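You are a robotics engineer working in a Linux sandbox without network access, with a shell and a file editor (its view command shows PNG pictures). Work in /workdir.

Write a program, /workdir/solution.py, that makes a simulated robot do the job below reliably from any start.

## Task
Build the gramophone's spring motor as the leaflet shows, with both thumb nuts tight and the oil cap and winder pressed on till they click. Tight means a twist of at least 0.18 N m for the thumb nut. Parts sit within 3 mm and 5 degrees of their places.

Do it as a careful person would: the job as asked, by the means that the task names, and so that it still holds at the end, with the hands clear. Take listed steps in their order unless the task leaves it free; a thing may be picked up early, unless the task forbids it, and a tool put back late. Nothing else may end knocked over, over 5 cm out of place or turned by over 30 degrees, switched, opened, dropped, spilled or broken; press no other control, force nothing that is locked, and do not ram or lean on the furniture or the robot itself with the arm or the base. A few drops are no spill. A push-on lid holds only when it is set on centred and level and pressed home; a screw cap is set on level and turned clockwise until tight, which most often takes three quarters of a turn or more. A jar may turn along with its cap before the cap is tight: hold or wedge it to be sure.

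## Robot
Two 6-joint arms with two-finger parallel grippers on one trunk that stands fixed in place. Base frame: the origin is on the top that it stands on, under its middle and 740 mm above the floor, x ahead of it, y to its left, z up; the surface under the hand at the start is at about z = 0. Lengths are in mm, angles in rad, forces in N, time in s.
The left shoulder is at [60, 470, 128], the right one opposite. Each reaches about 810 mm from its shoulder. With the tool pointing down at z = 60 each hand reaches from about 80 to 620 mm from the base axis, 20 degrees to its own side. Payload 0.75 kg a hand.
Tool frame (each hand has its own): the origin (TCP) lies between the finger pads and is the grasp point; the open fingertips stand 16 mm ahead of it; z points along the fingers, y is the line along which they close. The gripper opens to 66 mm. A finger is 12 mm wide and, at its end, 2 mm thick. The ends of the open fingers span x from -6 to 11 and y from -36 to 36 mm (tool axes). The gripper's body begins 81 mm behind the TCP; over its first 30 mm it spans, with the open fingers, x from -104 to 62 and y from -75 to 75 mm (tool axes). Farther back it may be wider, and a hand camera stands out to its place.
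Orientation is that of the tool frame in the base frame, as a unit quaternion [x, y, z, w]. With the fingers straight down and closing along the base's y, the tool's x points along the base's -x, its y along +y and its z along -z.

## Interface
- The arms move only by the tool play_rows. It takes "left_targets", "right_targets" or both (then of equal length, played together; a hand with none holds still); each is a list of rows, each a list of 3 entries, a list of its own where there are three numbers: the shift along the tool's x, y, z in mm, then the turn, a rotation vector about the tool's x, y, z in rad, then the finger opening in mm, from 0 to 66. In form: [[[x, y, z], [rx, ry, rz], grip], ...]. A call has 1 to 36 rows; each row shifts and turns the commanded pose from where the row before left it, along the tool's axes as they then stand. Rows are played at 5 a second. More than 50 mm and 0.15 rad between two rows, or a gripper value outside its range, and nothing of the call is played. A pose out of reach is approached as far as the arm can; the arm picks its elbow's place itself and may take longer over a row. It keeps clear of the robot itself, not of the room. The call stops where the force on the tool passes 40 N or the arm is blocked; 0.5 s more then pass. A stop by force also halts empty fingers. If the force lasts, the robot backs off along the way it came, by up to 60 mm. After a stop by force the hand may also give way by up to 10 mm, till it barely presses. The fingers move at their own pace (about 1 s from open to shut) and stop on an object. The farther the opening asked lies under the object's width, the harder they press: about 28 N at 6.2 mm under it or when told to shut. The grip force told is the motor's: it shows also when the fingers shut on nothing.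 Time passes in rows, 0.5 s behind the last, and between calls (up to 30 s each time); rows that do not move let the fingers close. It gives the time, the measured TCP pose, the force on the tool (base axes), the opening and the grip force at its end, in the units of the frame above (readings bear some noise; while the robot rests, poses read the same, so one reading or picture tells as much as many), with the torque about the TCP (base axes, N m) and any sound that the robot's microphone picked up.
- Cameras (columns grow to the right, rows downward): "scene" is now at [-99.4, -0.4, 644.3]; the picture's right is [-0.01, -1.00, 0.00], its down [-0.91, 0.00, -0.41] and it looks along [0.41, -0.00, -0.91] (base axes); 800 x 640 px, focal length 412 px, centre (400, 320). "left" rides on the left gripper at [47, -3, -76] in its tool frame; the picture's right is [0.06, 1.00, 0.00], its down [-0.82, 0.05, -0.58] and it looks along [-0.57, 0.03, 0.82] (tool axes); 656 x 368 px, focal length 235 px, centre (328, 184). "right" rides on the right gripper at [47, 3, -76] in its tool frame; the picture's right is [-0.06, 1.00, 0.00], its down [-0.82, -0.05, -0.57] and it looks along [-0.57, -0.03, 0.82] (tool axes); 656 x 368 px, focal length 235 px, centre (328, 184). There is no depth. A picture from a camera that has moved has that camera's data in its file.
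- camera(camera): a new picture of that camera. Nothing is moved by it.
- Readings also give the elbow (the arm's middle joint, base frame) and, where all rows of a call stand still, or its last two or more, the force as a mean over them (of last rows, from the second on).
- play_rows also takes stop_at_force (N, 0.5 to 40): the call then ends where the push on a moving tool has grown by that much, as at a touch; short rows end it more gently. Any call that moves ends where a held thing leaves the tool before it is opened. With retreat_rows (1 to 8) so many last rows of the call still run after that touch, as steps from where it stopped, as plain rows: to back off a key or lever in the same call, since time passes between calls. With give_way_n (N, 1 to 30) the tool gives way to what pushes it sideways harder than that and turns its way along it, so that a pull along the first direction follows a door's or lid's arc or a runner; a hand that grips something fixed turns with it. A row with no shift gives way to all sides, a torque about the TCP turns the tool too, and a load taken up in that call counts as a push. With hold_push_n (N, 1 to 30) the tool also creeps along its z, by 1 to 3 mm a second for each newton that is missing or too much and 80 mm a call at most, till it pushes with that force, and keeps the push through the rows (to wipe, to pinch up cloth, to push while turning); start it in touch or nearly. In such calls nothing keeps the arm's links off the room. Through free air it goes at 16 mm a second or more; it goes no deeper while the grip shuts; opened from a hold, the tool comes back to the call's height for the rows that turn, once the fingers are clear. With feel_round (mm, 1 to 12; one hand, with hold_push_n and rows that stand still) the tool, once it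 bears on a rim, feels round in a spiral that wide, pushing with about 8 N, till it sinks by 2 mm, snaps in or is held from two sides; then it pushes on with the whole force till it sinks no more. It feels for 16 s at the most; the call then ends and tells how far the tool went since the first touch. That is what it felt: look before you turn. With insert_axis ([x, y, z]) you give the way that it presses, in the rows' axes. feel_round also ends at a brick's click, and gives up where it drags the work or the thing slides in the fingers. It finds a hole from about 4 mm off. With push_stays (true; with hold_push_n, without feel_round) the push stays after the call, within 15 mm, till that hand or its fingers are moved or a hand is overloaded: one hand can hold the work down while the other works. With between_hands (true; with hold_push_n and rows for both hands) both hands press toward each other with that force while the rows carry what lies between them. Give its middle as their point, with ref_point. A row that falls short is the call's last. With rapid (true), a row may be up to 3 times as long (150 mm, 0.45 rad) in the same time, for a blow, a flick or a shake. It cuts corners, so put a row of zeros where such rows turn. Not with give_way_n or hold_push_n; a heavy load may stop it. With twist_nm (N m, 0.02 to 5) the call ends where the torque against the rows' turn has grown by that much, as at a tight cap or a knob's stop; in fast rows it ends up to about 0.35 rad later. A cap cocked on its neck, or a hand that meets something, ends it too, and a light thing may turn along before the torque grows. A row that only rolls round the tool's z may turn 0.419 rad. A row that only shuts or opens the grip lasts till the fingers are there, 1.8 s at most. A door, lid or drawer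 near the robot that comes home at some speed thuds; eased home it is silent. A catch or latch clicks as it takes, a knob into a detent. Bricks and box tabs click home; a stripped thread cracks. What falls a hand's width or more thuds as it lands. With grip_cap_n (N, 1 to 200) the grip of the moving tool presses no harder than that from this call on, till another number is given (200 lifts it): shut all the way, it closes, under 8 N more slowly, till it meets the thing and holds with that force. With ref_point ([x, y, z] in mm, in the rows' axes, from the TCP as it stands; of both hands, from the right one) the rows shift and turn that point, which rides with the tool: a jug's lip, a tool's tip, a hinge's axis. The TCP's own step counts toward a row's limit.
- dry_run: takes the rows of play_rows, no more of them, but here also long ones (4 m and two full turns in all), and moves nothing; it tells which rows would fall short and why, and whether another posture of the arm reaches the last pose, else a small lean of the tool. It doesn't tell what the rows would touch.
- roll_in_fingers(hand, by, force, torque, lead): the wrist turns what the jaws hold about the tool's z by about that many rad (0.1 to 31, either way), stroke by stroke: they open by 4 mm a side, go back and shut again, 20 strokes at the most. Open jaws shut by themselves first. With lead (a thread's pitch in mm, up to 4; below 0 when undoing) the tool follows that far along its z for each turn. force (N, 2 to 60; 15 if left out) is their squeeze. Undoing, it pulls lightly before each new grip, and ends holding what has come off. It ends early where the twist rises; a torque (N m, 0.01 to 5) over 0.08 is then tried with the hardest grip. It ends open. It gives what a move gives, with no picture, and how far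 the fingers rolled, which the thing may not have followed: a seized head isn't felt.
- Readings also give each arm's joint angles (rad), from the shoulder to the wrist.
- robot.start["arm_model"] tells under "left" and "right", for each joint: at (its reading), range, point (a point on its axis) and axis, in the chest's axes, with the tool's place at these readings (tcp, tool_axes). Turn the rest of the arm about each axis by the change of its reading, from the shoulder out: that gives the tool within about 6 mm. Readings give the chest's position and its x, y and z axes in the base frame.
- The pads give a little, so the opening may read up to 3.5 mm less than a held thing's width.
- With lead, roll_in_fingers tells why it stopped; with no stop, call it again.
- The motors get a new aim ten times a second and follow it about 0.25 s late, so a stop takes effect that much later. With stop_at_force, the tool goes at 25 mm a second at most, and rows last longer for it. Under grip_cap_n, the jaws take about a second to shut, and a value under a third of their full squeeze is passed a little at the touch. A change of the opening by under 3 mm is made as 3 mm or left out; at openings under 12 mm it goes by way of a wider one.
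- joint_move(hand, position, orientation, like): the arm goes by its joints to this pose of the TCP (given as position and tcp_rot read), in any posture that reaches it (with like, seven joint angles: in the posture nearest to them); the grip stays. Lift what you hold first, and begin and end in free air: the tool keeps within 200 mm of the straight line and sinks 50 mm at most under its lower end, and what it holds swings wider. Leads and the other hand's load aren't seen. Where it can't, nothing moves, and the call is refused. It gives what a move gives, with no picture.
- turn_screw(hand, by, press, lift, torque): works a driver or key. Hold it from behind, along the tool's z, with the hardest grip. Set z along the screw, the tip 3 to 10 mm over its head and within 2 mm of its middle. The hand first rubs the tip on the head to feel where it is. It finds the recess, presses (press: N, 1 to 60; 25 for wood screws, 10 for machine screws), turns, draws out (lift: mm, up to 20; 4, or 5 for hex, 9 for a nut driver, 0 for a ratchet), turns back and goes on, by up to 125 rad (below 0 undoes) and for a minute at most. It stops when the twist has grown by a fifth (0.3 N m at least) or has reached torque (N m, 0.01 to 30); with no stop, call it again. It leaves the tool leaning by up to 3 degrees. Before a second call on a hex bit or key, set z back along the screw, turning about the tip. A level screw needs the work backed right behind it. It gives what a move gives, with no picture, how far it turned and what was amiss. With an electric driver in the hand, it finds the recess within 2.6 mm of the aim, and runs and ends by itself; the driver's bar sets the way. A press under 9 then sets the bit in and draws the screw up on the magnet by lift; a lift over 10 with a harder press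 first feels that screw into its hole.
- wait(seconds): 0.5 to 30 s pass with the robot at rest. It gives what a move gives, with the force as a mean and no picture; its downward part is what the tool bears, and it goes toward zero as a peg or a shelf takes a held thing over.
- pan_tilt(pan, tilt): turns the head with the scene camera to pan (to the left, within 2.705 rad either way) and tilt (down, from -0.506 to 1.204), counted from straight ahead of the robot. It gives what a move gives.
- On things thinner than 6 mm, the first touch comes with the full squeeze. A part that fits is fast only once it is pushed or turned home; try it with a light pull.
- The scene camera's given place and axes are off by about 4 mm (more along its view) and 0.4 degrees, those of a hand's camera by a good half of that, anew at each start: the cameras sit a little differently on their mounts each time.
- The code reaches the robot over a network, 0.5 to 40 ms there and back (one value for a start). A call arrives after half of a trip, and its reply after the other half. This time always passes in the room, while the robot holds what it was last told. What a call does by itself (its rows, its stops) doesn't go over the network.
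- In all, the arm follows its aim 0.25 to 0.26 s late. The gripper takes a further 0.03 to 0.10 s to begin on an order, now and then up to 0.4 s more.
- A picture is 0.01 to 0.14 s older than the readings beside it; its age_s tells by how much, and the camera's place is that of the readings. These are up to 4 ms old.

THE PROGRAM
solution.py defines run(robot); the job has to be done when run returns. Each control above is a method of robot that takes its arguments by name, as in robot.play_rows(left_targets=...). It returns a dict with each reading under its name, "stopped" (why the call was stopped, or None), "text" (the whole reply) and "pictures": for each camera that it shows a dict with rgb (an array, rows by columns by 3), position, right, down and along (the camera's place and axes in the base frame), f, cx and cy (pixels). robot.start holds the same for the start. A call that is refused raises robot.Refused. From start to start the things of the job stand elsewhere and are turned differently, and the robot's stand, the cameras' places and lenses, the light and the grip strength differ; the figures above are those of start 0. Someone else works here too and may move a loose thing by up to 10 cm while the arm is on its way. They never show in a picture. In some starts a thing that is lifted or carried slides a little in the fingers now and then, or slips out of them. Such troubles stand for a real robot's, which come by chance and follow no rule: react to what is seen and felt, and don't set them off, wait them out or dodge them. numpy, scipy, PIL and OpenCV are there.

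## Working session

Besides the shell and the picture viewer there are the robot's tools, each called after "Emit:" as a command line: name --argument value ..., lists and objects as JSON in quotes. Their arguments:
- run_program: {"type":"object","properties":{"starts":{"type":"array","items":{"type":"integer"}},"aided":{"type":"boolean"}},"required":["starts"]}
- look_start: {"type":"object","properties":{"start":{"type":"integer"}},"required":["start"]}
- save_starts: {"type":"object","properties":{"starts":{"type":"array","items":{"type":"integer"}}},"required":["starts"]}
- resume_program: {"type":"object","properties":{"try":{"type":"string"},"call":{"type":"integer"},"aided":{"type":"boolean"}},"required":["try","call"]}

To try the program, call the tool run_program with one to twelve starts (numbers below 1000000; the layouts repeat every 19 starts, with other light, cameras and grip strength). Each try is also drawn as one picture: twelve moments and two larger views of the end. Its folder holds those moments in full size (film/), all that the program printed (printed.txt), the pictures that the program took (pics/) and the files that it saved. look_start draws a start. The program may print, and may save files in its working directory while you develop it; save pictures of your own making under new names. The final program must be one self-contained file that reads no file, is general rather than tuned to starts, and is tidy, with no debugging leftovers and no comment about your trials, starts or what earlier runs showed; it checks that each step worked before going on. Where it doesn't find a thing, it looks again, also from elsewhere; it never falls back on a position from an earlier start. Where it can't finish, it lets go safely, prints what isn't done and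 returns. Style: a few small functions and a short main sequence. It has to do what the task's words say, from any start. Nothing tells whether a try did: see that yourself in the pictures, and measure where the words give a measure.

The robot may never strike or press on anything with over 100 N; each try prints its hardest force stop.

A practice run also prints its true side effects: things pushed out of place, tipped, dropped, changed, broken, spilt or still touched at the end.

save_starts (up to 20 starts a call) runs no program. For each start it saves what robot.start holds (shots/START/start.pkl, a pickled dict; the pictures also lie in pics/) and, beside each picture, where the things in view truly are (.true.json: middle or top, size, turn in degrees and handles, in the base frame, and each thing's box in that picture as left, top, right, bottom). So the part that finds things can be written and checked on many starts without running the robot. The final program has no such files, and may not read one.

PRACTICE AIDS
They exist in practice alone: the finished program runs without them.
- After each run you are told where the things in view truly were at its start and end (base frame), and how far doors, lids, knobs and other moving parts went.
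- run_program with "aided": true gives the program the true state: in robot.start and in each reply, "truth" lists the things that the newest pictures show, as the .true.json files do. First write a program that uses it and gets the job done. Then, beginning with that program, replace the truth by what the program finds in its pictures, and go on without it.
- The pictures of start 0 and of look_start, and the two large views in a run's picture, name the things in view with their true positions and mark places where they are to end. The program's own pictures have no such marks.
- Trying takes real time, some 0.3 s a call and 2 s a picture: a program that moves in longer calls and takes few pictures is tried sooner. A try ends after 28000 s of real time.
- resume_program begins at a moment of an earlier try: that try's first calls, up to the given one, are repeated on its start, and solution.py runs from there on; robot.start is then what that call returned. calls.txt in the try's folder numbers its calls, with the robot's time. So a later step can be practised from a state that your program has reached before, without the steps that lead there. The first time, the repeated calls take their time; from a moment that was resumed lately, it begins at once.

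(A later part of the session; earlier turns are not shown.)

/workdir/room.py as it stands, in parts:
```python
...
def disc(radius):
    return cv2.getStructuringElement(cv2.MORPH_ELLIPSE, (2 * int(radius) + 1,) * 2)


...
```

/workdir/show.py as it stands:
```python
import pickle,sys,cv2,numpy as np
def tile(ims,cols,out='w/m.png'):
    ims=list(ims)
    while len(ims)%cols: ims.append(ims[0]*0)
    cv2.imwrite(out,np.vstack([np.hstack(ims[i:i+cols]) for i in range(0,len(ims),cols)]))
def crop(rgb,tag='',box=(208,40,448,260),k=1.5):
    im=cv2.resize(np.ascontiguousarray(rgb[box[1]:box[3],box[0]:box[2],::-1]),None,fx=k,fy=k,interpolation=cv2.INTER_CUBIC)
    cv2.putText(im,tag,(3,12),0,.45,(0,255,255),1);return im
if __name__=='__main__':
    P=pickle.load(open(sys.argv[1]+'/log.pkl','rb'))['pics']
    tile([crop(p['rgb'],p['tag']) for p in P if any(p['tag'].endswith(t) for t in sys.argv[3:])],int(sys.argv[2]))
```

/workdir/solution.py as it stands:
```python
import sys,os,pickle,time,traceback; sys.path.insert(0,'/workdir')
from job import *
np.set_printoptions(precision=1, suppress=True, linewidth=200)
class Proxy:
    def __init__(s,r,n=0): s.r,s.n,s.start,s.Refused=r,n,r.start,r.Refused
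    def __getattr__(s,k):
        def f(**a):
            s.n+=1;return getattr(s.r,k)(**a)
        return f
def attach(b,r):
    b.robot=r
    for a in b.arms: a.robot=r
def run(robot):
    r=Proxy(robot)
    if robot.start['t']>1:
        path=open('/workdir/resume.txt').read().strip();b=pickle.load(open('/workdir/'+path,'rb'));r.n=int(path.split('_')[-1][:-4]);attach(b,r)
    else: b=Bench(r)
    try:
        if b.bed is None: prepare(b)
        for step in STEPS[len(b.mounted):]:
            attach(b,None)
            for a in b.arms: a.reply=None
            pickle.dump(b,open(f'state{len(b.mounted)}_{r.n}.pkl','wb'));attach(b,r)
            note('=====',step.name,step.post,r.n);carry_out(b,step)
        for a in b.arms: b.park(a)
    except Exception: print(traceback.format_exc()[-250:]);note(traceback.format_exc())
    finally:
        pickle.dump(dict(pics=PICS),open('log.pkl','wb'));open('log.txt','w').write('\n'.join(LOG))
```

Emit:
run_program --starts '[1,2,3,9,12,13]' --aided true

```text
start 1: the program ran to its end; ended at 694 s after 566 calls; force stops 0; side effects: none; picture: runs/019_start1/film.png
truly, at the start (base frame, mm): fibre wheel middle [207.0, 266.0, 19.0], turned 59.0 degrees; spring barrel middle [100.0, 314.0, 13.0], turned -39.0 degrees; brass wheel middle [39.0, 133.0, 20.0], turned -128.0 degrees; ratchet middle [109.0, 132.0, 8.0], turned -93.0 degrees; governor middle [290.0, 275.0, 20.0], turned -69.0 degrees; motor bridge middle [286.0, -266.0, 27.0], turned -90.0 degrees; pillar middle [127.0, -191.0, 21.0], turned -102.0 degrees; rubber cushion middle [187.0, -285.0, 5.0], turned 7.0 degrees; pillar middle [111.0, 43.0, 21.0], turned -89.0 degrees; rubber cushion middle [349.0, -171.0, 5.0], turned 4.0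 degrees; turntable hub middle [204.0, 147.0, 9.0], turned 96.0 degrees; thumb nut middle [130.0, -279.0, 7.0], turned -105.0 degrees; thumb nut middle [305.0, -114.0, 7.0], turned -9.0 degrees; oil cap middle [74.0, -272.0, 9.0], turned -8.0 degrees; winder middle [213.0, -183.0, 9.0], turned 73.0 degrees; leaflet middle [498.0, -87.0, 133.0], turned -92.0 degrees
truly, at the end (base frame, mm): fibre wheel middle [200.0, -23.0, 37.0], turned 29.0 degrees; spring barrel middle [200.0, 45.0, 31.0], turned -53.0 degrees; brass wheel middle [200.0, 9.0, 38.0], turned -112.0 degrees; ratchet middle [200.0, 45.0, 51.0], turned -137.0 degrees; governor middle [203.0, -54.0, 38.0], turned -112.0 degrees; motor bridge middle [286.0, -266.0, 27.0], turned -90.0 degrees; pillar middle [200.0, -90.0, 39.0], turned -67.0 degrees; rubber cushion middle [187.0, -285.0, 5.0], turned 7.0 degrees; pillar middle [200.0, 90.0, 39.0], turned -87.0 degrees; rubber cushion middle [349.0, -171.0, 5.0], turned 4.0 degrees; turntable hub middle [204.0, 147.0, 9.0], turned 96.0 degrees; thumb nut middle [130.0, -279.0, 7.0], turned -105.0 degrees; thumb nut middle [305.0, -114.0, 7.0], turned -9.0 degrees; oil cap middle [74.0, -272.0, 9.0], turned -8.0 degrees; winder middle [213.0, -183.0, 9.0], turned 73.0 degrees; bridge rest middle [286.0, -266.0, 11.0], turned -90.0 degrees
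SETBACK motor bridge neither hand can get at the motor bridge
SETBACK motor bridge neither hand can get at the motor bridge
SETBACK motor bridge neither hand can get at the motor bridge
SETBACK motor bridge neither hand can get at the motor bridge
SETBACK motor bridge neither hand can get at the motor bridge
SETBACK motor bridge neither hand can get at the motor bridge
SETBACK motor bridge neither hand can get at the motor bridge
SETBACK motor bridge neither hand can get at the motor bridge
SETBACK motor bridge neither hand can get at the motor bridge
SETBACK motor bridge neither hand can get at the motor bridge
                                   ~~~~~~~~~^^^^^^^^
  File "/workdir/job.py", line 699, in carry_out
    raise Setback(f"{step.name} on post {step.post + 1}: {trouble}")
core.Setback: motor bridge on post 4: neither hand can get at the motor bridge

start 2: the program ran to its end; ended at 1825 s after 736 calls; force stops 0; side effects: none; picture: runs/019_start2/film.png
truly, at the start (base frame, mm): fibre wheel middle [84.0, 312.0, 19.0], turned 46.0 degrees; spring barrel middle [196.0, 275.0, 13.0], turned -99.0 degrees; brass wheel middle [277.0, 318.0, 32.0], turned -138.0 degrees; ratchet middle [455.0, 390.0, 8.0], turned 3.0 degrees; governor middle [354.0, 220.0, 20.0], turned -93.0 degrees; motor bridge middle [298.0, -146.0, 27.0], turned -89.0 degrees; pillar middle [-4.0, -249.0, 21.0], turned 155.0 degrees; rubber cushion middle [176.0, -300.0, 5.0], turned -150.0 degrees; pillar middle [109.0, -151.0, 21.0], turned -140.0 degrees; rubber cushion middle [380.0, -153.0, 5.0], turned 127.0 degrees; turntable hub middle [326.0, 87.0, 9.0], turned 43.0 degrees; thumb nut middle [68.0, -196.0, 7.0], turned -67.0 degrees; thumb nut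 middle [131.0, -237.0, 7.0], turned -16.0 degrees; oil cap middle [108.0, 100.0, 9.0], turned 64.0 degrees; winder middle [36.0, 159.0, 9.0], turned -53.0 degrees; bridge rest middle [298.0, -146.0, 11.0], turned -89.0 degrees
truly, at the end (base frame, mm): fibre wheel middle [204.0, 73.0, 37.0], turned 39.0 degrees; spring barrel middle [192.0, 140.0, 31.0], turned -165.0 degrees; brass wheel middle [198.0, 104.0, 38.0], turned 173.0 degrees; governor middle [212.0, 42.0, 38.0], turned -127.0 degrees; motor bridge middle [201.0, 95.0, 65.0], turned -80.0 degrees; pillar middle [216.0, 7.0, 39.0], turned 151.0 degrees; rubber cushion middle [216.0, 7.0, 74.0], turned -102.0 degrees; pillar middle [184.0, 184.0, 39.0], turned -172.0 degrees; turntable hub middle [326.0, 87.0, 9.0], turned 43.0 degrees; thumb nut middle [184.0, 184.0, 84.0], turned -145.0 degrees; thumb nut middle [216.0, 7.0, 86.0], turned -173.0 degrees; oil cap middle [108.0, 100.0, 9.0], turned 64.0 degrees; winder middle [36.0, 159.0, 9.0], turned -53.0 degrees; motor bed middle [200.0, 96.0, 48.0], turned -80.0 degrees; bridge rest middle [298.0, -146.0, 11.0], turned -89.0 degrees; wheel board middle [280.0, 345.0, 13.0], turned -90.0 degrees
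SETBACK thumb nut stopped in row 9 (right hand): the arm was blocked; the commanded pose is now the measured one
~^^^^^^^^^^^^^^^^^^^^^^^^^^^^^^^^^^^^^^^^^^^^^^^^^^^^^^^^^^
  File "/workdir/core.py", line 365, in play
    raise Setback(stopped)
core.Setback: stopped in row 2 (right hand): the held thing left the tool; the commanded pose is now the measured one

start 3: the program ran to its end; ended at 591 s after 554 calls; force stops 0; side effects: none; picture: runs/019_start3/film.png
truly, at the start (base frame, mm): fibre wheel middle [58.0, 160.0, 19.0], turned -75.0 degrees; spring barrel middle [194.0, 241.0, 13.0], turned -173.0 degrees; brass wheel middle [351.0, 278.0, 20.0], turned 28.0 degrees; ratchet middle [85.0, 89.0, 8.0], turned -50.0 degrees; governor middle [313.0, 138.0, 9.0], turned 162.0 degrees; motor bridge middle [336.0, -248.0, 27.0], turned -92.0 degrees; pillar middle [91.0, 28.0, 21.0], turned 110.0 degrees; rubber cushion middle [232.0, -237.0, 5.0], turned 50.0 degrees; pillar middle [48.0, -255.0, 21.0], turned -111.0 degrees; rubber cushion middle [161.0, -354.0, 5.0], turned 92.0 degrees; turntable hub middle [147.0, 350.0, 9.0], turned 74.0 degrees; thumb nut middle [315.0, -1.0, 7.0], turned 102.0 degrees; thumb nut middle [187.0, -303.0, 7.0], turned -76.0 degrees; oil cap middle [293.0, 56.0, 9.0], turned 125.0 degrees; winder middle [168.0, -183.0, 9.0], turned 171.0 degrees; mug middle [570.0, -530.0, 48.0], turned -78.0 degrees
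truly, at the end (base frame, mm): fibre wheel middle [200.0, -23.0, 37.0], turned -75.0 degrees; spring barrel middle [200.0, 45.0, 31.0], turned 127.0 degrees; brass wheel middle [200.0, 9.0, 38.0], turned -33.0 degrees; ratchet middle [200.0, 45.0, 51.0], turned -96.0 degrees; governor middle [203.0, -52.0, 38.0], turned -67.0 degrees; motor bridge middle [336.0, -248.0, 27.0], turned -92.0 degrees; pillar middle [200.0, 90.0, 39.0], turned 157.0 degrees; rubber cushion middle [232.0, -237.0, 5.0], turned 50.0 degrees; pillar middle [200.0, -90.0, 39.0], turned -111.0 degrees; rubber cushion middle [161.0, -354.0, 5.0], turned 92.0 degrees; turntable hub middle [147.0, 350.0, 9.0], turned 74.0 degrees; thumb nut middle [315.0, -1.0, 7.0], turned 102.0 degrees; thumb nut middle [187.0, -303.0, 7.0], turned -76.0 degrees; oil cap middle [293.0, 56.0, 9.0], turned 125.0 degrees; winder middle [168.0, -183.0, 9.0], turned 171.0 degrees; wheel board middle [280.0, 245.0, 13.0], turned -90.0 degrees
SETBACK motor bridge neither hand can get at the motor bridge
SETBACK motor bridge neither hand can get at the motor bridge
SETBACK motor bridge neither hand can get at the motor bridge
SETBACK motor bridge neither hand can get at the motor bridge
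SETBACK motor bridge neither hand can get at the motor bridge
SETBACK motor bridge neither hand can get at the motor bridge
SETBACK motor bridge neither hand can get at the motor bridge
SETBACK motor bridge neither hand can get at the motor bridge
SETBACK motor bridge neither hand can get at the motor bridge
SETBACK motor bridge neither hand can get at the motor bridge
                                   ~~~~~~~~~^^^^^^^^
  File "/workdir/job.py", line 699, in carry_out
    raise Setback(f"{step.name} on post {step.post + 1}: {trouble}")
core.Setback: motor bridge on post 4: neither hand can get at the motor bridge

start 9: the program ran to its end; ended at 493 s after 556 calls; force stops 0; side effects: none; picture: runs/019_start9/film.png
truly, at the start (base frame, mm): fibre wheel middle [62.0, 177.0, 19.0], turned -162.0 degrees; spring barrel middle [175.0, 268.0, 13.0], turned 63.0 degrees; brass wheel middle [329.0, 272.0, 20.0], turned -61.0 degrees; governor middle [90.0, -8.0, 20.0], turned -7.0 degrees; motor bridge middle [334.0, -284.0, 27.0], turned -93.0 degrees; pillar middle [309.0, -142.0, 21.0], turned -81.0 degrees; rubber cushion middle [17.0, -197.0, 5.0], turned 123.0 degrees; pillar middle [259.0, -156.0, 21.0], turned -141.0 degrees; rubber cushion middle [59.0, -299.0, 5.0], turned 82.0 degrees; turntable hub middle [41.0, -78.0, 9.0], turned -93.0 degrees; thumb nut middle [292.0, 58.0, 7.0], turned 78.0 degrees; thumb nut middle [98.0, -181.0, 7.0], turned 109.0 degrees; oil cap middle [166.0, -392.0, 9.0], turned -10.0 degrees; winder middle [149.0, -316.0, 9.0], turned -57.0 degrees; leaflet middle [506.0, 81.0, 133.0], turned -97.0 degrees; bridge rest middle [334.0, -284.0, 11.0], turned -93.0 degrees
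truly, at the end (base frame, mm): fibre wheel middle [200.0, -23.0, 37.0], turned -162.0 degrees; spring barrel middle [200.0, 45.0, 31.0], turned 34.0 degrees; brass wheel middle [329.0, 272.0, 20.0], turned -61.0 degrees; governor middle [90.0, -8.0, 20.0], turned -7.0 degrees; motor bridge middle [334.0, -284.0, 27.0], turned -93.0 degrees; pillar middle [309.0, -142.0, 21.0], turned -81.0 degrees; rubber cushion middle [17.0, -197.0, 5.0], turned 123.0 degrees; pillar middle [259.0, -156.0, 21.0], turned -141.0 degrees; rubber cushion middle [59.0, -299.0, 5.0], turned 82.0 degrees; turntable hub middle [41.0, -78.0, 9.0], turned -93.0 degrees; thumb nut middle [292.0, 58.0, 7.0], turned 78.0 degrees; thumb nut middle [98.0, -181.0, 7.0], turned 109.0 degrees; oil cap middle [166.0, -392.0, 9.0], turned -10.0 degrees; winder middle [149.0, -316.0, 9.0], turned -57.0 degrees; bridge rest middle [334.0, -284.0, 11.0], turned -93.0 degrees; wheel board middle [276.0, 212.0, 13.0], turned -89.0 degrees
SETBACK ratchet the ratchet isn't where it was seen
SETBACK ratchet the ratchet isn't where it was seen
SETBACK ratchet the ratchet isn't where it was seen
SETBACK ratchet the ratchet isn't where it was seen
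SETBACK ratchet the ratchet isn't where it was seen
SETBACK ratchet the ratchet isn't where it was seen
p)
                                          ~~~~~~~~~^^^^^^^^
  File "/workdir/job.py", line 699, in carry_out
    raise Setback(f"{step.name} on post {step.post + 1}: {trouble}")
core.Setback: ratchet on post 2: the ratchet isn't where it was seen

start 12: the program ran to its end; ended at 1783 s after 1051 calls; force stops 1, the hardest at 40 N; side effects: none; picture: runs/019_start12/film.png
truly, at the start (base frame, mm): fibre wheel middle [484.0, 301.0, 19.0], turned 157.0 degrees; spring barrel middle [93.0, 254.0, 13.0], turned -56.0 degrees; brass wheel middle [9.0, 250.0, 20.0], turned -20.0 degrees; ratchet middle [155.0, 329.0, 8.0], turned -138.0 degrees; governor middle [198.0, 428.0, 20.0], turned 38.0 degrees; motor bridge middle [287.0, -231.0, 27.0], turned -92.0 degrees; pillar middle [153.0, -301.0, 21.0], turned 100.0 degrees; rubber cushion middle [422.0, -291.0, 5.0], turned 156.0 degrees; pillar middle [81.0, -5.0, 21.0], turned -23.0 degrees; rubber cushion middle [390.0, 48.0, 5.0], turned 51.0 degrees; turntable hub middle [127.0, -161.0, 9.0], turned -4.0 degrees; thumb nut middle [313.0, 155.0, 7.0], turned 7.0 degrees; thumb nut middle [296.0, -63.0, 7.0], turned 76.0 degrees; oil cap middle [182.0, -140.0, 9.0], turned -54.0 degrees; winder middle [54.0, -247.0, 9.0], turned 123.0 degrees; wheel board middle [280.0, 295.0, 13.0], turned -90.0 degrees
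truly, at the end (base frame, mm): fibre wheel middle [200.0, 29.0, 37.0], turned 9.0 degrees; spring barrel middle [199.0, 97.0, 31.0], turned -71.0 degrees; brass wheel middle [199.0, 62.0, 38.0], turned -5.0 degrees; governor middle [201.0, 2.0, 38.0], turned -23.0 degrees; motor bridge middle [199.0, 52.0, 65.0], turned -89.0 degrees; pillar middle [200.0, -38.0, 39.0], turned 130.0 degrees; rubber cushion middle [200.0, -37.0, 74.0], turned -28.0 degrees; pillar middle [197.0, 142.0, 39.0], turned -67.0 degrees; turntable hub middle [127.0, -161.0, 9.0], turned -4.0 degrees; thumb nut middle [198.0, 142.0, 84.0], turned -59.0 degrees; thumb nut middle [314.0, -1.0, 7.0], turned -66.0 degrees; oil cap middle [182.0, -140.0, 9.0], turned -54.0 degrees; winder middle [54.0, -247.0, 9.0], turned 123.0 degrees; wheel board middle [280.0, 295.0, 13.0], turned -90.0 degrees; bridge rest middle [287.0, -231.0, 11.0], turned -92.0 degrees; mug middle [570.0, -480.0, 48.0], turned -78.0 degrees
SETBACK pillar stopped in row 3 (left hand): the held thing left the tool; the commanded pose is now the measured one
SETBACK thumb nut stopped in row 1 (left hand): the force on the tool passed its limit at 40 N (the readings are from after the stop); the commanded pose is now the measured one
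SETBACK thumb nut the thumb nut isn't where it was seen
SETBACK thumb nut the thumb nut doesn't go onto its post
SETBACK thumb nut the thumb nut doesn't go onto its post
SETBACK thumb nut the thumb nut doesn't go onto its post
SETBACK thumb nut the thumb nut doesn't go onto its post
SETBACK thumb nut the thumb nut doesn't go onto its post
SETBACK thumb nut the thumb nut doesn't go onto its post
                                        ~~~~~~~~~^^^^^^^^
  File "/workdir/job.py", line 699, in carry_out
    raise Setback(f"{step.name} on post {step.post + 1}: {trouble}")
core.Setback: thumb nut on post 1: the thumb nut doesn't go onto its post

start 13: the program ran to its end; ended at 296 s after 259 calls; force stops 0; side effects: none; picture: runs/019_start13/film.png
truly, at the start (base frame, mm): fibre wheel middle [200.0, 299.0, 19.0], turned 86.0 degrees; spring barrel middle [321.0, -26.0, 13.0], turned -143.0 degrees; brass wheel middle [290.0, -170.0, 15.0], turned -134.0 degrees; ratchet middle [66.0, 65.0, 8.0], turned -62.0 degrees; governor middle [200.0, 155.0, 32.0], turned 12.0 degrees; motor bridge middle [281.0, -365.0, 27.0], turned -79.0 degrees; pillar middle [42.0, -221.0, 21.0], turned 98.0 degrees; rubber cushion middle [301.0, -97.0, 5.0], turned -108.0 degrees; pillar middle [376.0, -286.0, 21.0], turned 108.0 degrees; rubber cushion middle [84.0, -284.0, 5.0], turned 42.0 degrees; turntable hub middle [111.0, -205.0, 9.0], turned -77.0 degrees; thumb nut middle [177.0, -252.0, 7.0], turned -41.0 degrees; thumb nut middle [323.0, -179.0, 7.0], turned -177.0 degrees; oil cap middle [96.0, -41.0, 9.0], turned 175.0 degrees; winder middle [44.0, -86.0, 9.0], turned 96.0 degrees; motor bed middle [200.0, -100.0, 48.0], turned -90.0 degrees
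truly, at the end (base frame, mm): fibre wheel middle [200.0, 299.0, 19.0], turned 86.0 degrees; spring barrel middle [321.0, -26.0, 13.0], turned -143.0 degrees; brass wheel middle [290.0, -170.0, 15.0], turned -134.0 degrees; ratchet middle [66.0, 65.0, 8.0], turned -62.0 degrees; governor middle [200.0, 155.0, 32.0], turned 12.0 degrees; motor bridge middle [281.0, -365.0, 27.0], turned -79.0 degrees; pillar middle [42.0, -221.0, 21.0], turned 98.0 degrees; rubber cushion middle [301.0, -97.0, 5.0], turned -108.0 degrees; pillar middle [376.0, -286.0, 21.0], turned 108.0 degrees; rubber cushion middle [84.0, -284.0, 5.0], turned 42.0 degrees; turntable hub middle [111.0, -205.0, 9.0], turned -77.0 degrees; thumb nut middle [177.0, -252.0, 7.0], turned -41.0 degrees; thumb nut middle [323.0, -179.0, 7.0], turned -177.0 degrees; oil cap middle [96.0, -41.0, 9.0], turned 175.0 degrees; winder middle [44.0, -86.0, 9.0], turned 96.0 degrees; bridge rest middle [281.0, -365.0, 11.0], turned -79.0 degrees
SETBACK fibre wheel stopped in row 8 (left hand): the arm was blocked; the commanded pose is now the measured one
SETBACK fibre wheel stopped in row 8 (left hand): the arm was blocked; the commanded pose is now the measured one
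SETBACK fibre wheel stopped in row 8 (left hand): the arm was blocked; the commanded pose is now the measured one
SETBACK fibre wheel stopped in row 8 (left hand): the arm was blocked (upper arm on something outside); the commanded pose is now the measured one
SETBACK fibre wheel stopped in row 8 (left hand): the arm was blocked (upper arm on something outside); the commanded pose is now the measured one
SETBACK fibre wheel stopped in row 8 (left hand): the arm was blocked (upper arm on something outside); the commanded pose is now the measured one
SETBACK fibre wheel stopped in row 8 (left hand): the arm was blocked; the commanded pose is now the measured one
SETBACK fibre wheel stopped in row 8 (left hand): the arm was blocked; the commanded pose is now the measured one
SETBACK fibre wheel stopped in row 8 (left hand): the arm was blocked (upper arm on something outside); the commanded pose is now the measured one
SETBACK fibre wheel stopped in row 8 (left hand): the arm was blocked; the commanded pose is now the measured one

  File "/workdir/job.py", line 699, in carry_out
    raise Setback(f"{step.name} on post {step.post + 1}: {trouble}")
core.Setback: fibre wheel on post 4: stopped in row 8 (left hand): the arm was blocked; the commanded pose is now the measured one
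```

```bash
cd /workdir
for s in 1 2 3 9 12 13; do grep -E "^(calib|scene|fingers|BED)" runs/019_start$s/log.txt | tr '\n' ' ' | cut -c1-220; echo; done; echo; grep -v "   #" runs/019_start13/log.txt | sed -n '5,9p' | cut -c1-260;  echo; for s in 1 3; do grep -v "   #" runs/019_start$s/log.txt | grep -A3 "===== motor" | cut -c1-250; done; echo; grep -v "   #" runs/019_start9/log.txt | sed -n '/===== ratchet/,$p' | head -32 | cut -c1-230
```

```text
fingers 0.96 [ 0.6 -1.1 -0.8] fingers 1.0 [ 1.2  0.9 -1.4] calib [np.int64(7), np.int64(7)] 0.77 [204.9   3.5   0.    0.    0.    0.9] scene [ 3.1  2.7 -3.1  0.   0.   0.7] 

fingers 0.97 [-6.1 -0.   3. ] fingers 1.0 [-1.3  0.4 -0.5] calib [np.int64(7), np.int64(7)] 0.56 [202.5  96.5   0.    0.    0.   -0.4] scene [ 9.3 -3.9  0.4 -0.  -0.  -0. ] 

fingers 0.97 [ 1.6 -1.5 -0.4] fingers 0.96 [ 0.6  2.4 -0.9] calib [np.int64(7), np.int64(7)] 0.59 [198.3  -2.2   0.    0.    0.    0.1] scene [-2.  -6.6  3.8 -0.  -0.  -0.2] 

fingers 0.93 [-1.2  1.2  2. ] fingers 0.92 [-2.1  3.8  3.4] calib [np.int64(7), np.int64(7)] 0.68 [204.4   0.9   0.    0.    0.    0.9] scene [ 5.4  4.1 -4.9 -0.   0.1  1.8] 

fingers 0.99 [-1.1  0.9  1.4] fingers 1.0 [ 1.7 -0.8 -1.1] calib [np.int64(7), np.int64(7)] 0.49 [199.7  51.7   0.    0.    0.    0.2] scene [-3.1  3.   4.1  0.  -0.   0.8] 

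fingers 0.88 [-0.1  1.3  0.7] fingers 1.0 [ 0.8  0.7 -1.5] calib [np.int64(7), np.int64(7)] 1.57 [ 201.7 -100.1    0.     0.     0.    -0.4] scene [ 7.4  7.8 -5.   0.   0.  -0. ] 


===== fibre wheel 3 119
survey 34 [] [('pillar', array([ -78., -423.]))]
SETBACK stopped in row 8 (left hand): the arm was blocked; the commanded pose is now the measured one
survey 38 [] [('pillar', array([ -79., -422.]))]
SETBACK stopped in row 8 (left hand): the arm was blocked; the commanded pose is now the measured one

===== motor bridge 3 382
survey 49 [] []
reach motor bridge right [ 296.1 -262.1   22. ] yaw -269.29 lean 0.0 room 4
inspect motor bridge [-1.7  0.7 -1.1  0.4  0.  -0.4] ['motor b21:0.73', 'motor b21:0.24']
===== motor bridge 3 370
survey 17 [] []
reach motor bridge right [ 334.9 -249.2   22. ] yaw 87.71 lean 0.0 room 4
inspect motor bridge [-0.3 -1.  -1.3  0.1 -0.   0.2] ['motor b21:0.73', 'motor b21:-0.06']

===== ratchet 1 186
survey 42 [('ratchet', [343.0, 289.0, 8.0], 0, 438)] []
NO ROOM ratchet [ 164.6 -104.7   -0. ] 0.23
peer [ 164.6 -104.7    0. ] [('rubber cushion', array([  23., -198.,   -0.]), np.float64(0.91)), ('thumb nut', array([ 104., -181.,    0.]), np.float64(0.88)), ('thumb nut', array([296.,  61.,  -0.]), np.float64(0.79)), ('governor
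survey 42 [] [('pillar', array([ -84., -404.]))]
reach ratchet left [-65.7 393.6  -0. ] yaw -105.0 lean 28.65 room 4
inspect ratchet [3.8 4.1 0.  0.  0.  0. ] ['pillar~9:0.30', 'governo-0:0.18', 'winder~14:0.17', 'thumb n-0:0.15']
SETBACK the ratchet isn't where it was seen
survey 41 [] [('pillar', array([ -84., -404.]))]
reach ratchet right [ -54. -253.   -0.] yaw -240.0 lean 0.0 room 4
inspect ratchet [ 5.1 13.9  0.   0.   0.   0. ] ['pillar~9:0.33', 'oil cap0:0.14', 'pillar-0:0.14', 'rubber -0:0.12']
SETBACK the ratchet isn't where it was seen
survey 44 [] [('pillar', array([ -85., -405.]))]
reach ratchet right [ -54.4 -253.2   -0. ] yaw -240.0 lean 0.0 room 4
inspect ratchet [ 5.4 15.4  0.   0.   0.   0. ] ['pillar~9:0.34', 'oil cap0:0.14', 'rubber -0:0.13', 'winder~14:0.12']
SETBACK the ratchet isn't where it was seen
survey 44 [] [('pillar', array([ -84., -404.]))]
reach ratchet left [153.9 101.8  18. ] yaw -30.0 lean 0.0 room 4
inspect ratchet [  6.1   2.7 -18.    0.    0.    0. ] ['pillar~27:0.34', 'pillar~9:0.33', 'ratchet-0:0.26', 'ratchet18:0.23']
SETBACK the ratchet isn't where it was seen
survey 41 [('ratchet', [343.0, 289.0, 8.0], 0, 266)] [('pillar', array([ -84., -404.]))]
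NO ROOM ratchet [159.9 104.5  -0. ] 0.26
peer [159.9 104.5   0. ] [('brass wheel', array([329., 275.,  -0.]), np.float64(0.72)), ('brass wheel', array([329., 275.,  -0.]), np.float64(0.71)), ('pillar', array([ 266., -154.,   -0.]), np.float64(0.57))] []
survey 44 [] []
NO ROOM ratchet [-18.1 414.2  -0. ] 0.17
peer [-18.1 414.2   0. ] [] []
survey 44 [] [('pillar', array([ -85., -404.]))]
NO ROOM ratchet [-18.  414.9  -0. ] 0.21
peer [-18.  414.9   0. ] [] []
survey 41 [] [('pillar', array([ -85., -404.]))]
reach ratchet right [ -54.7 -235.1   -0. ] yaw -240.0 lean 0.0 room 4
inspect ratchet [ 5.3 21.9  0.   0.   0.   0. ] ['pillar~9:0.29', 'pillar-0:0.17', 'oil cap0:0.15', 'governo-0:0.14']
```

```bash
cd /workdir && sed -n '/===== thumb nut 0/,$p' runs/019_start2/log.txt | grep -vE "^(sight|survey|inspect|table|   push 3|  )" | cut -c1-200 | head -34; echo; sed -n '/===== thumb nut 0/,$p' runs/019_start12/log.txt | grep -vE "^(sight|survey|inspect|table|   push 3|  )" | cut -c1-200 | head -18; echo; grep -B8 -A8 "left the tool" runs/019_start12/log.txt | cut -c1-220
```

```text
===== thumb nut 0 563
reach thumb nut right [  68.1 -200.6   -0. ] yaw 90.0 lean 0.0 room 4
closed 25.1 23.4 26 [ 2.3 -0.6 17.5]
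set aside thumb nut [315.  15.   0.]
reach thumb nut left [315.9  13.4  -0. ] yaw -60.0 lean 0.0 room 4
closed 25.1 23.8 26 [ 2.2 -0.3 19.1]
in hand 0.61 [ 0.5  0.2  0.  -0.  -0.   0. ] ([-3.0, 3.0, -1.0], 0)
bed 0.96 [-0.2 -0.4  0. ] -0.03
near [ 0.4 -0.  94.8 -0.1 -0.1 -0.2] F [ 0.4 -0.5  1.2] 25.1
sunk [-0.2  0.  85.   1.   0.6 -0.1] F [-0.8  1.7  9.5] 25.1
rolled 79.26 [-0.13, -0.02, -0.01] 11.71 6 None
rolled 85.63 [-0.09, -0.01, -0.02] 11.69 5 None
rolled 79.6 [-0.09, -0.13, -0.04] 11.69 5 None
rolled 67.47 [0.09, 0.02, -0.01] 8.19 7 the twist at the wrist rose to the torque asked for
rolled 73.22 [-0.14, 0.01, 0.0] 3.7 4 the twist at the wrist rose to the torque asked for
rolled 73.63 [-0.03, -0.04, 0.02] 3.65 4 None
rolled 75.91 [-0.15, -0.03, 0.0] 4.33 5 the twist at the wrist rose to the torque asked for
rolled 71.24 [0.12, 0.02, 0.0] 1.41 2 the grip shut on nothing
rolled 74.14 [0.1, 0.06, 0.01] 1.47 3 the twist at the wrist rose to the torque asked for
rolled 74.61 [0.05, 0.08, -0.01] 1.48 4 the twist at the wrist rose to the torque asked for
mounted thumb nut 0.83 [-2.2  2.5] [([198.0, 193.0, 84.0], 0)]
===== thumb nut 5 674
reach thumb nut right [ 131.4 -242.6    0. ] yaw 75.0 lean 0.0 room 4
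closed 25.4 23.5 26 [ 2.2  0.6 18.3]
in hand 0.52 [-1.3  0.2  0.  -0.   0.  -0. ] ([-2.0, 6.0, -1.0], 0)
bed 0.96 [0.  2.7 0.3] 0.71
near [ 0.1 -0.6 93.8 -0.  -0.1 -0.2] F [-0.1 -2.5 -2.5] 25.4
sunk [-0.2 -1.6 84.6 -1.4  0.2 -0.1] F [-3.6 -9.3  4.6] 25.4
rolled 88.29 [-0.15, 0.11, 0.0] 4.57 6 None
rolled 80.0 [-0.02, -0.08, 0.04] 9.27 5 None
rolled 75.17 [0.06, -0.03, 0.02] 7.47 6 None
rolled 57.69 [0.0, 0.05, -0.31] 7.5 7 the arm has no room for the strokes
SETBACK stopped in row 9 (right hand): the arm was blocked; the commanded pose is now the measured one
Traceback (most recent call last):

===== thumb nut 0 549
reach thumb nut left [314.2 158.1  -0. ] yaw -45.0 lean 0.0 room 4
closed 25.0 32.8 26 [ 1.2 -0.8 17.7]
in hand 0.65 [-0.9 -0.   0.  -0.   0.   0. ] ([0.0, -2.0, -0.0], 0)
bed 0.93 [-0.  -0.3  0. ] -0.14
near [ 0.1  0.1 93.1 -0.4 -0.1 -0. ] F [ 0.8 -2.   0.4] 25.0
sunk [ 0.5  0.8 83.9  0.9  0.2 -0.2] F [-1.6  1.9  6.3] 24.8
rolled 80.85 [-0.12, -0.07, -0.02] 5.41 6 None
rolled 82.37 [0.17, 0.03, -0.02] 11.71 6 None
rolled 78.26 [0.14, 0.11, 0.08] 5.71 6 the arm has no room for the strokes
rolled 73.0 [0.09, 0.07, 0.0] 8.57 5 None
rolled 67.82 [0.17, 0.03, -0.02] 8.85 5 None
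rolled 81.46 [-0.01, -0.05, -0.05] 4.4 5 None
rolled 83.49 [-0.05, -0.09, -0.05] 1.4 2 the grip shut on nothing
SETBACK stopped in row 1 (left hand): the force on the tool passed its limit at 40 N (the readings are from after the stop); the commanded pose is now the measured one
reach thumb nut right [297.  -61.3  -0. ] yaw 30.0 lean 0.0 room 4
closed 24.6 33.0 26 [ 2.   0.1 17.8]
set aside thumb nut [315.   0.   0.]

reach pillar left [80.1 -4.1 -0. ] yaw -45.0 lean 0.0 room 2
   #39
inspect pillar [ 1.1 -0.   0.   0.   0.   0. ] ['pillar-0:0.66', 'rubber -0:0.47', 'pillar~9:0.32', 'turntab-0:0.27']
   #40
sight 0.67 [0.1 0.2 0. ]
   #41
sight 0.71 [ 0.3 -0.1  0. ]
closed 16.0 32.8 18 [ 2.4 -0.1 44.6]
SETBACK stopped in row 3 (left hand): the held thing left the tool; the commanded pose is now the measured one
survey 37 [] []
reach pillar left [80.8 -0.6 -0. ] yaw -45.0 lean 0.0 room 2
   #42
inspect pillar [ 1.3 -0.4  0.   0.   0.   0. ] ['pillar-0:0.67', 'rubber -0:0.47', 'pillar~9:0.30', 'turntab-0:0.28']
   #43
sight 0.67 [-0.  0.  0.]
   #44
sight 0.75 [ 0.4 -0.2  0. ]
```

```bash
cd /workdir
python - <<'E'
from show import *
import glob
F=sorted(glob.glob('runs/019_start13/film/*'));print([f[-11:] for f in F])
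ims=[cv2.imread(F[i]) for i in (3,6)];print(ims[0].shape)
sc=sorted(glob.glob('runs/019_start13/pics/*scene.png'));ims.append(cv2.imread(sc[2]))
tile([cv2.resize(i,(660,int(660*.78))) for i in ims],3)
P=pickle.load(open('runs/019_start13/log.pkl','rb'))['pics']
np.set_printoptions(precision=2,suppress=True)
for p in P[:7]: print(p['q'],p['tool'][:3,3])
E
sed -n '119,134p' runs/019_start13/calls.txt | tr '\n' '|'
```

```text
['m/00_0s.png', '/01_21s.png', '/02_42s.png', '/03_66s.png', '/04_88s.png', '05_110s.png', '06_129s.png', '07_157s.png', '08_178s.png', '09_216s.png', '10_256s.png', '11_296s.png']
(400, 640, 3)
[ 1.28  0.41  1.13 -0.    1.6   1.27] [197.21  16.49 189.76]
[1.33 0.42 1.19 0.01 1.55 0.66] [166.76   7.54 167.04]
[ 1.26  0.35  1.35  0.01  1.44 -0.28] [196.49  32.32 147.83]
[ 1.21  0.44  1.21  0.02  1.49 -1.16] [225.78  16.55 149.88]
[ 1.28  0.57  1.05  0.02  1.53 -0.26] [197.27 -24.84 134.96]
[ 1.2   0.    2.01  0.02  1.13 -0.07] [176.99 155.64 100.6 ]
[ 1.05 -0.15  2.21  0.39  0.68 -0.74] [196.57 127.39 121.  ]
119 100.6 s play_rows|120 101.3 s camera|121 110.0 s dry_run|122 112.0 s play_rows|123 112.7 s joint_move|124 113.4 s joint_move|125 114.1 s play_rows|126 114.8 s play_rows|127 114.9 s dry_run|128 116.6 s play_rows|129 117.3 s joint_move|130 118.0 s play_rows|131 118.7 s joint_move|132 119.4 s play_rows|133 120.2 s play_rows|134 120.2 s camera|
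```

View /workdir/w/m.png

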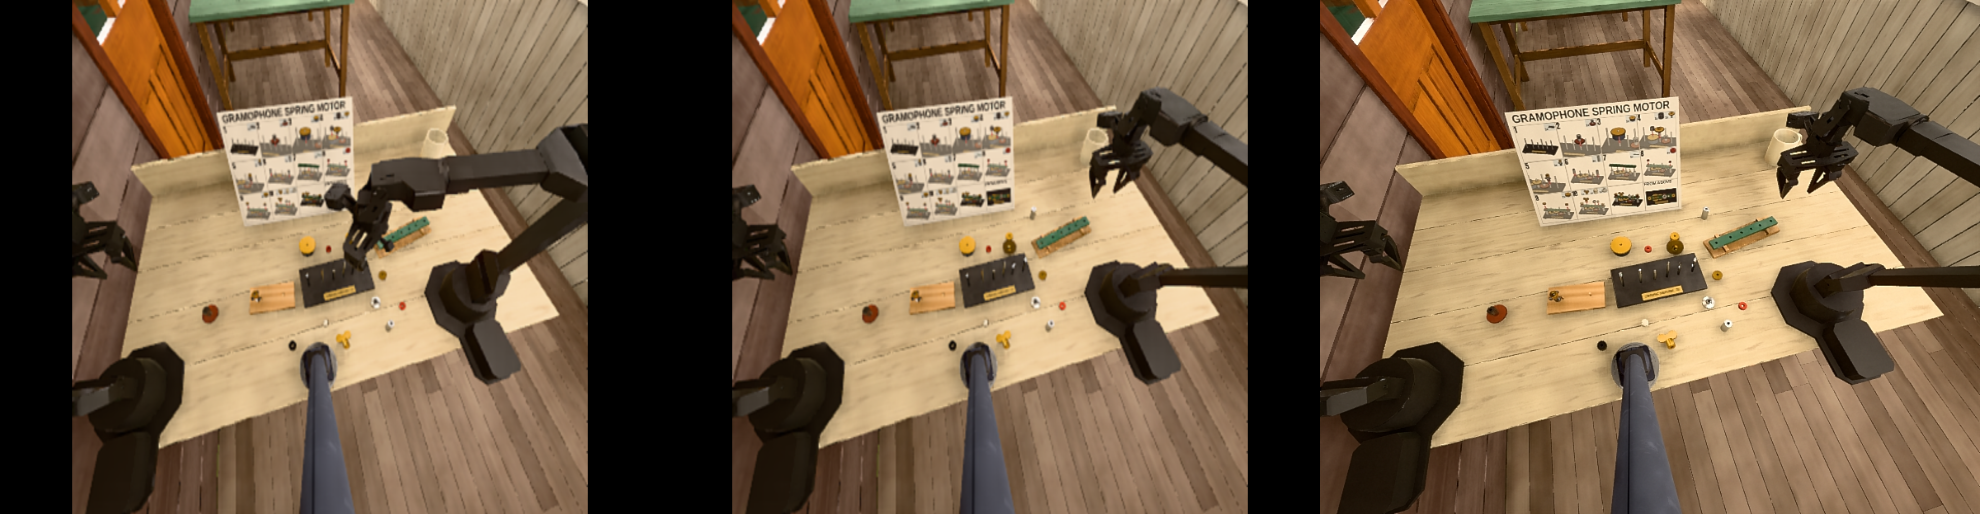

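```bash
cd /workdir; ls; wc -l core.py parts.py calib.py room.py job.py solution.py
```

```text
__pycache__
a1.py
a10.py
a11.py
a12.py
a13.py
a14.py
a15.py
a16.py
a17.py
a18.py
a19.py
a2.py
a20.py
a21.py
a22.py
a23.py
a24.py
a25.py
a26.py
a27.py
a28.py
a3.py
a4.py
a5.py
a6.py
a7.py
a8.py
a9.py
b1.py
b2.py
b3.py
b4.py
b5.py
b6.py
calib.py
core.py
data.py
dev.py
exp10.py
job.py
kin.py
mont.py
parts.py
pics
pv.py
resume.txt
room.py
runs
shots
show.py
solution.py
start0
vis.py
w
  453 core.py
  255 parts.py
   57 calib.py
  162 room.py
  699 job.py
   28 solution.py
 1654 total
```

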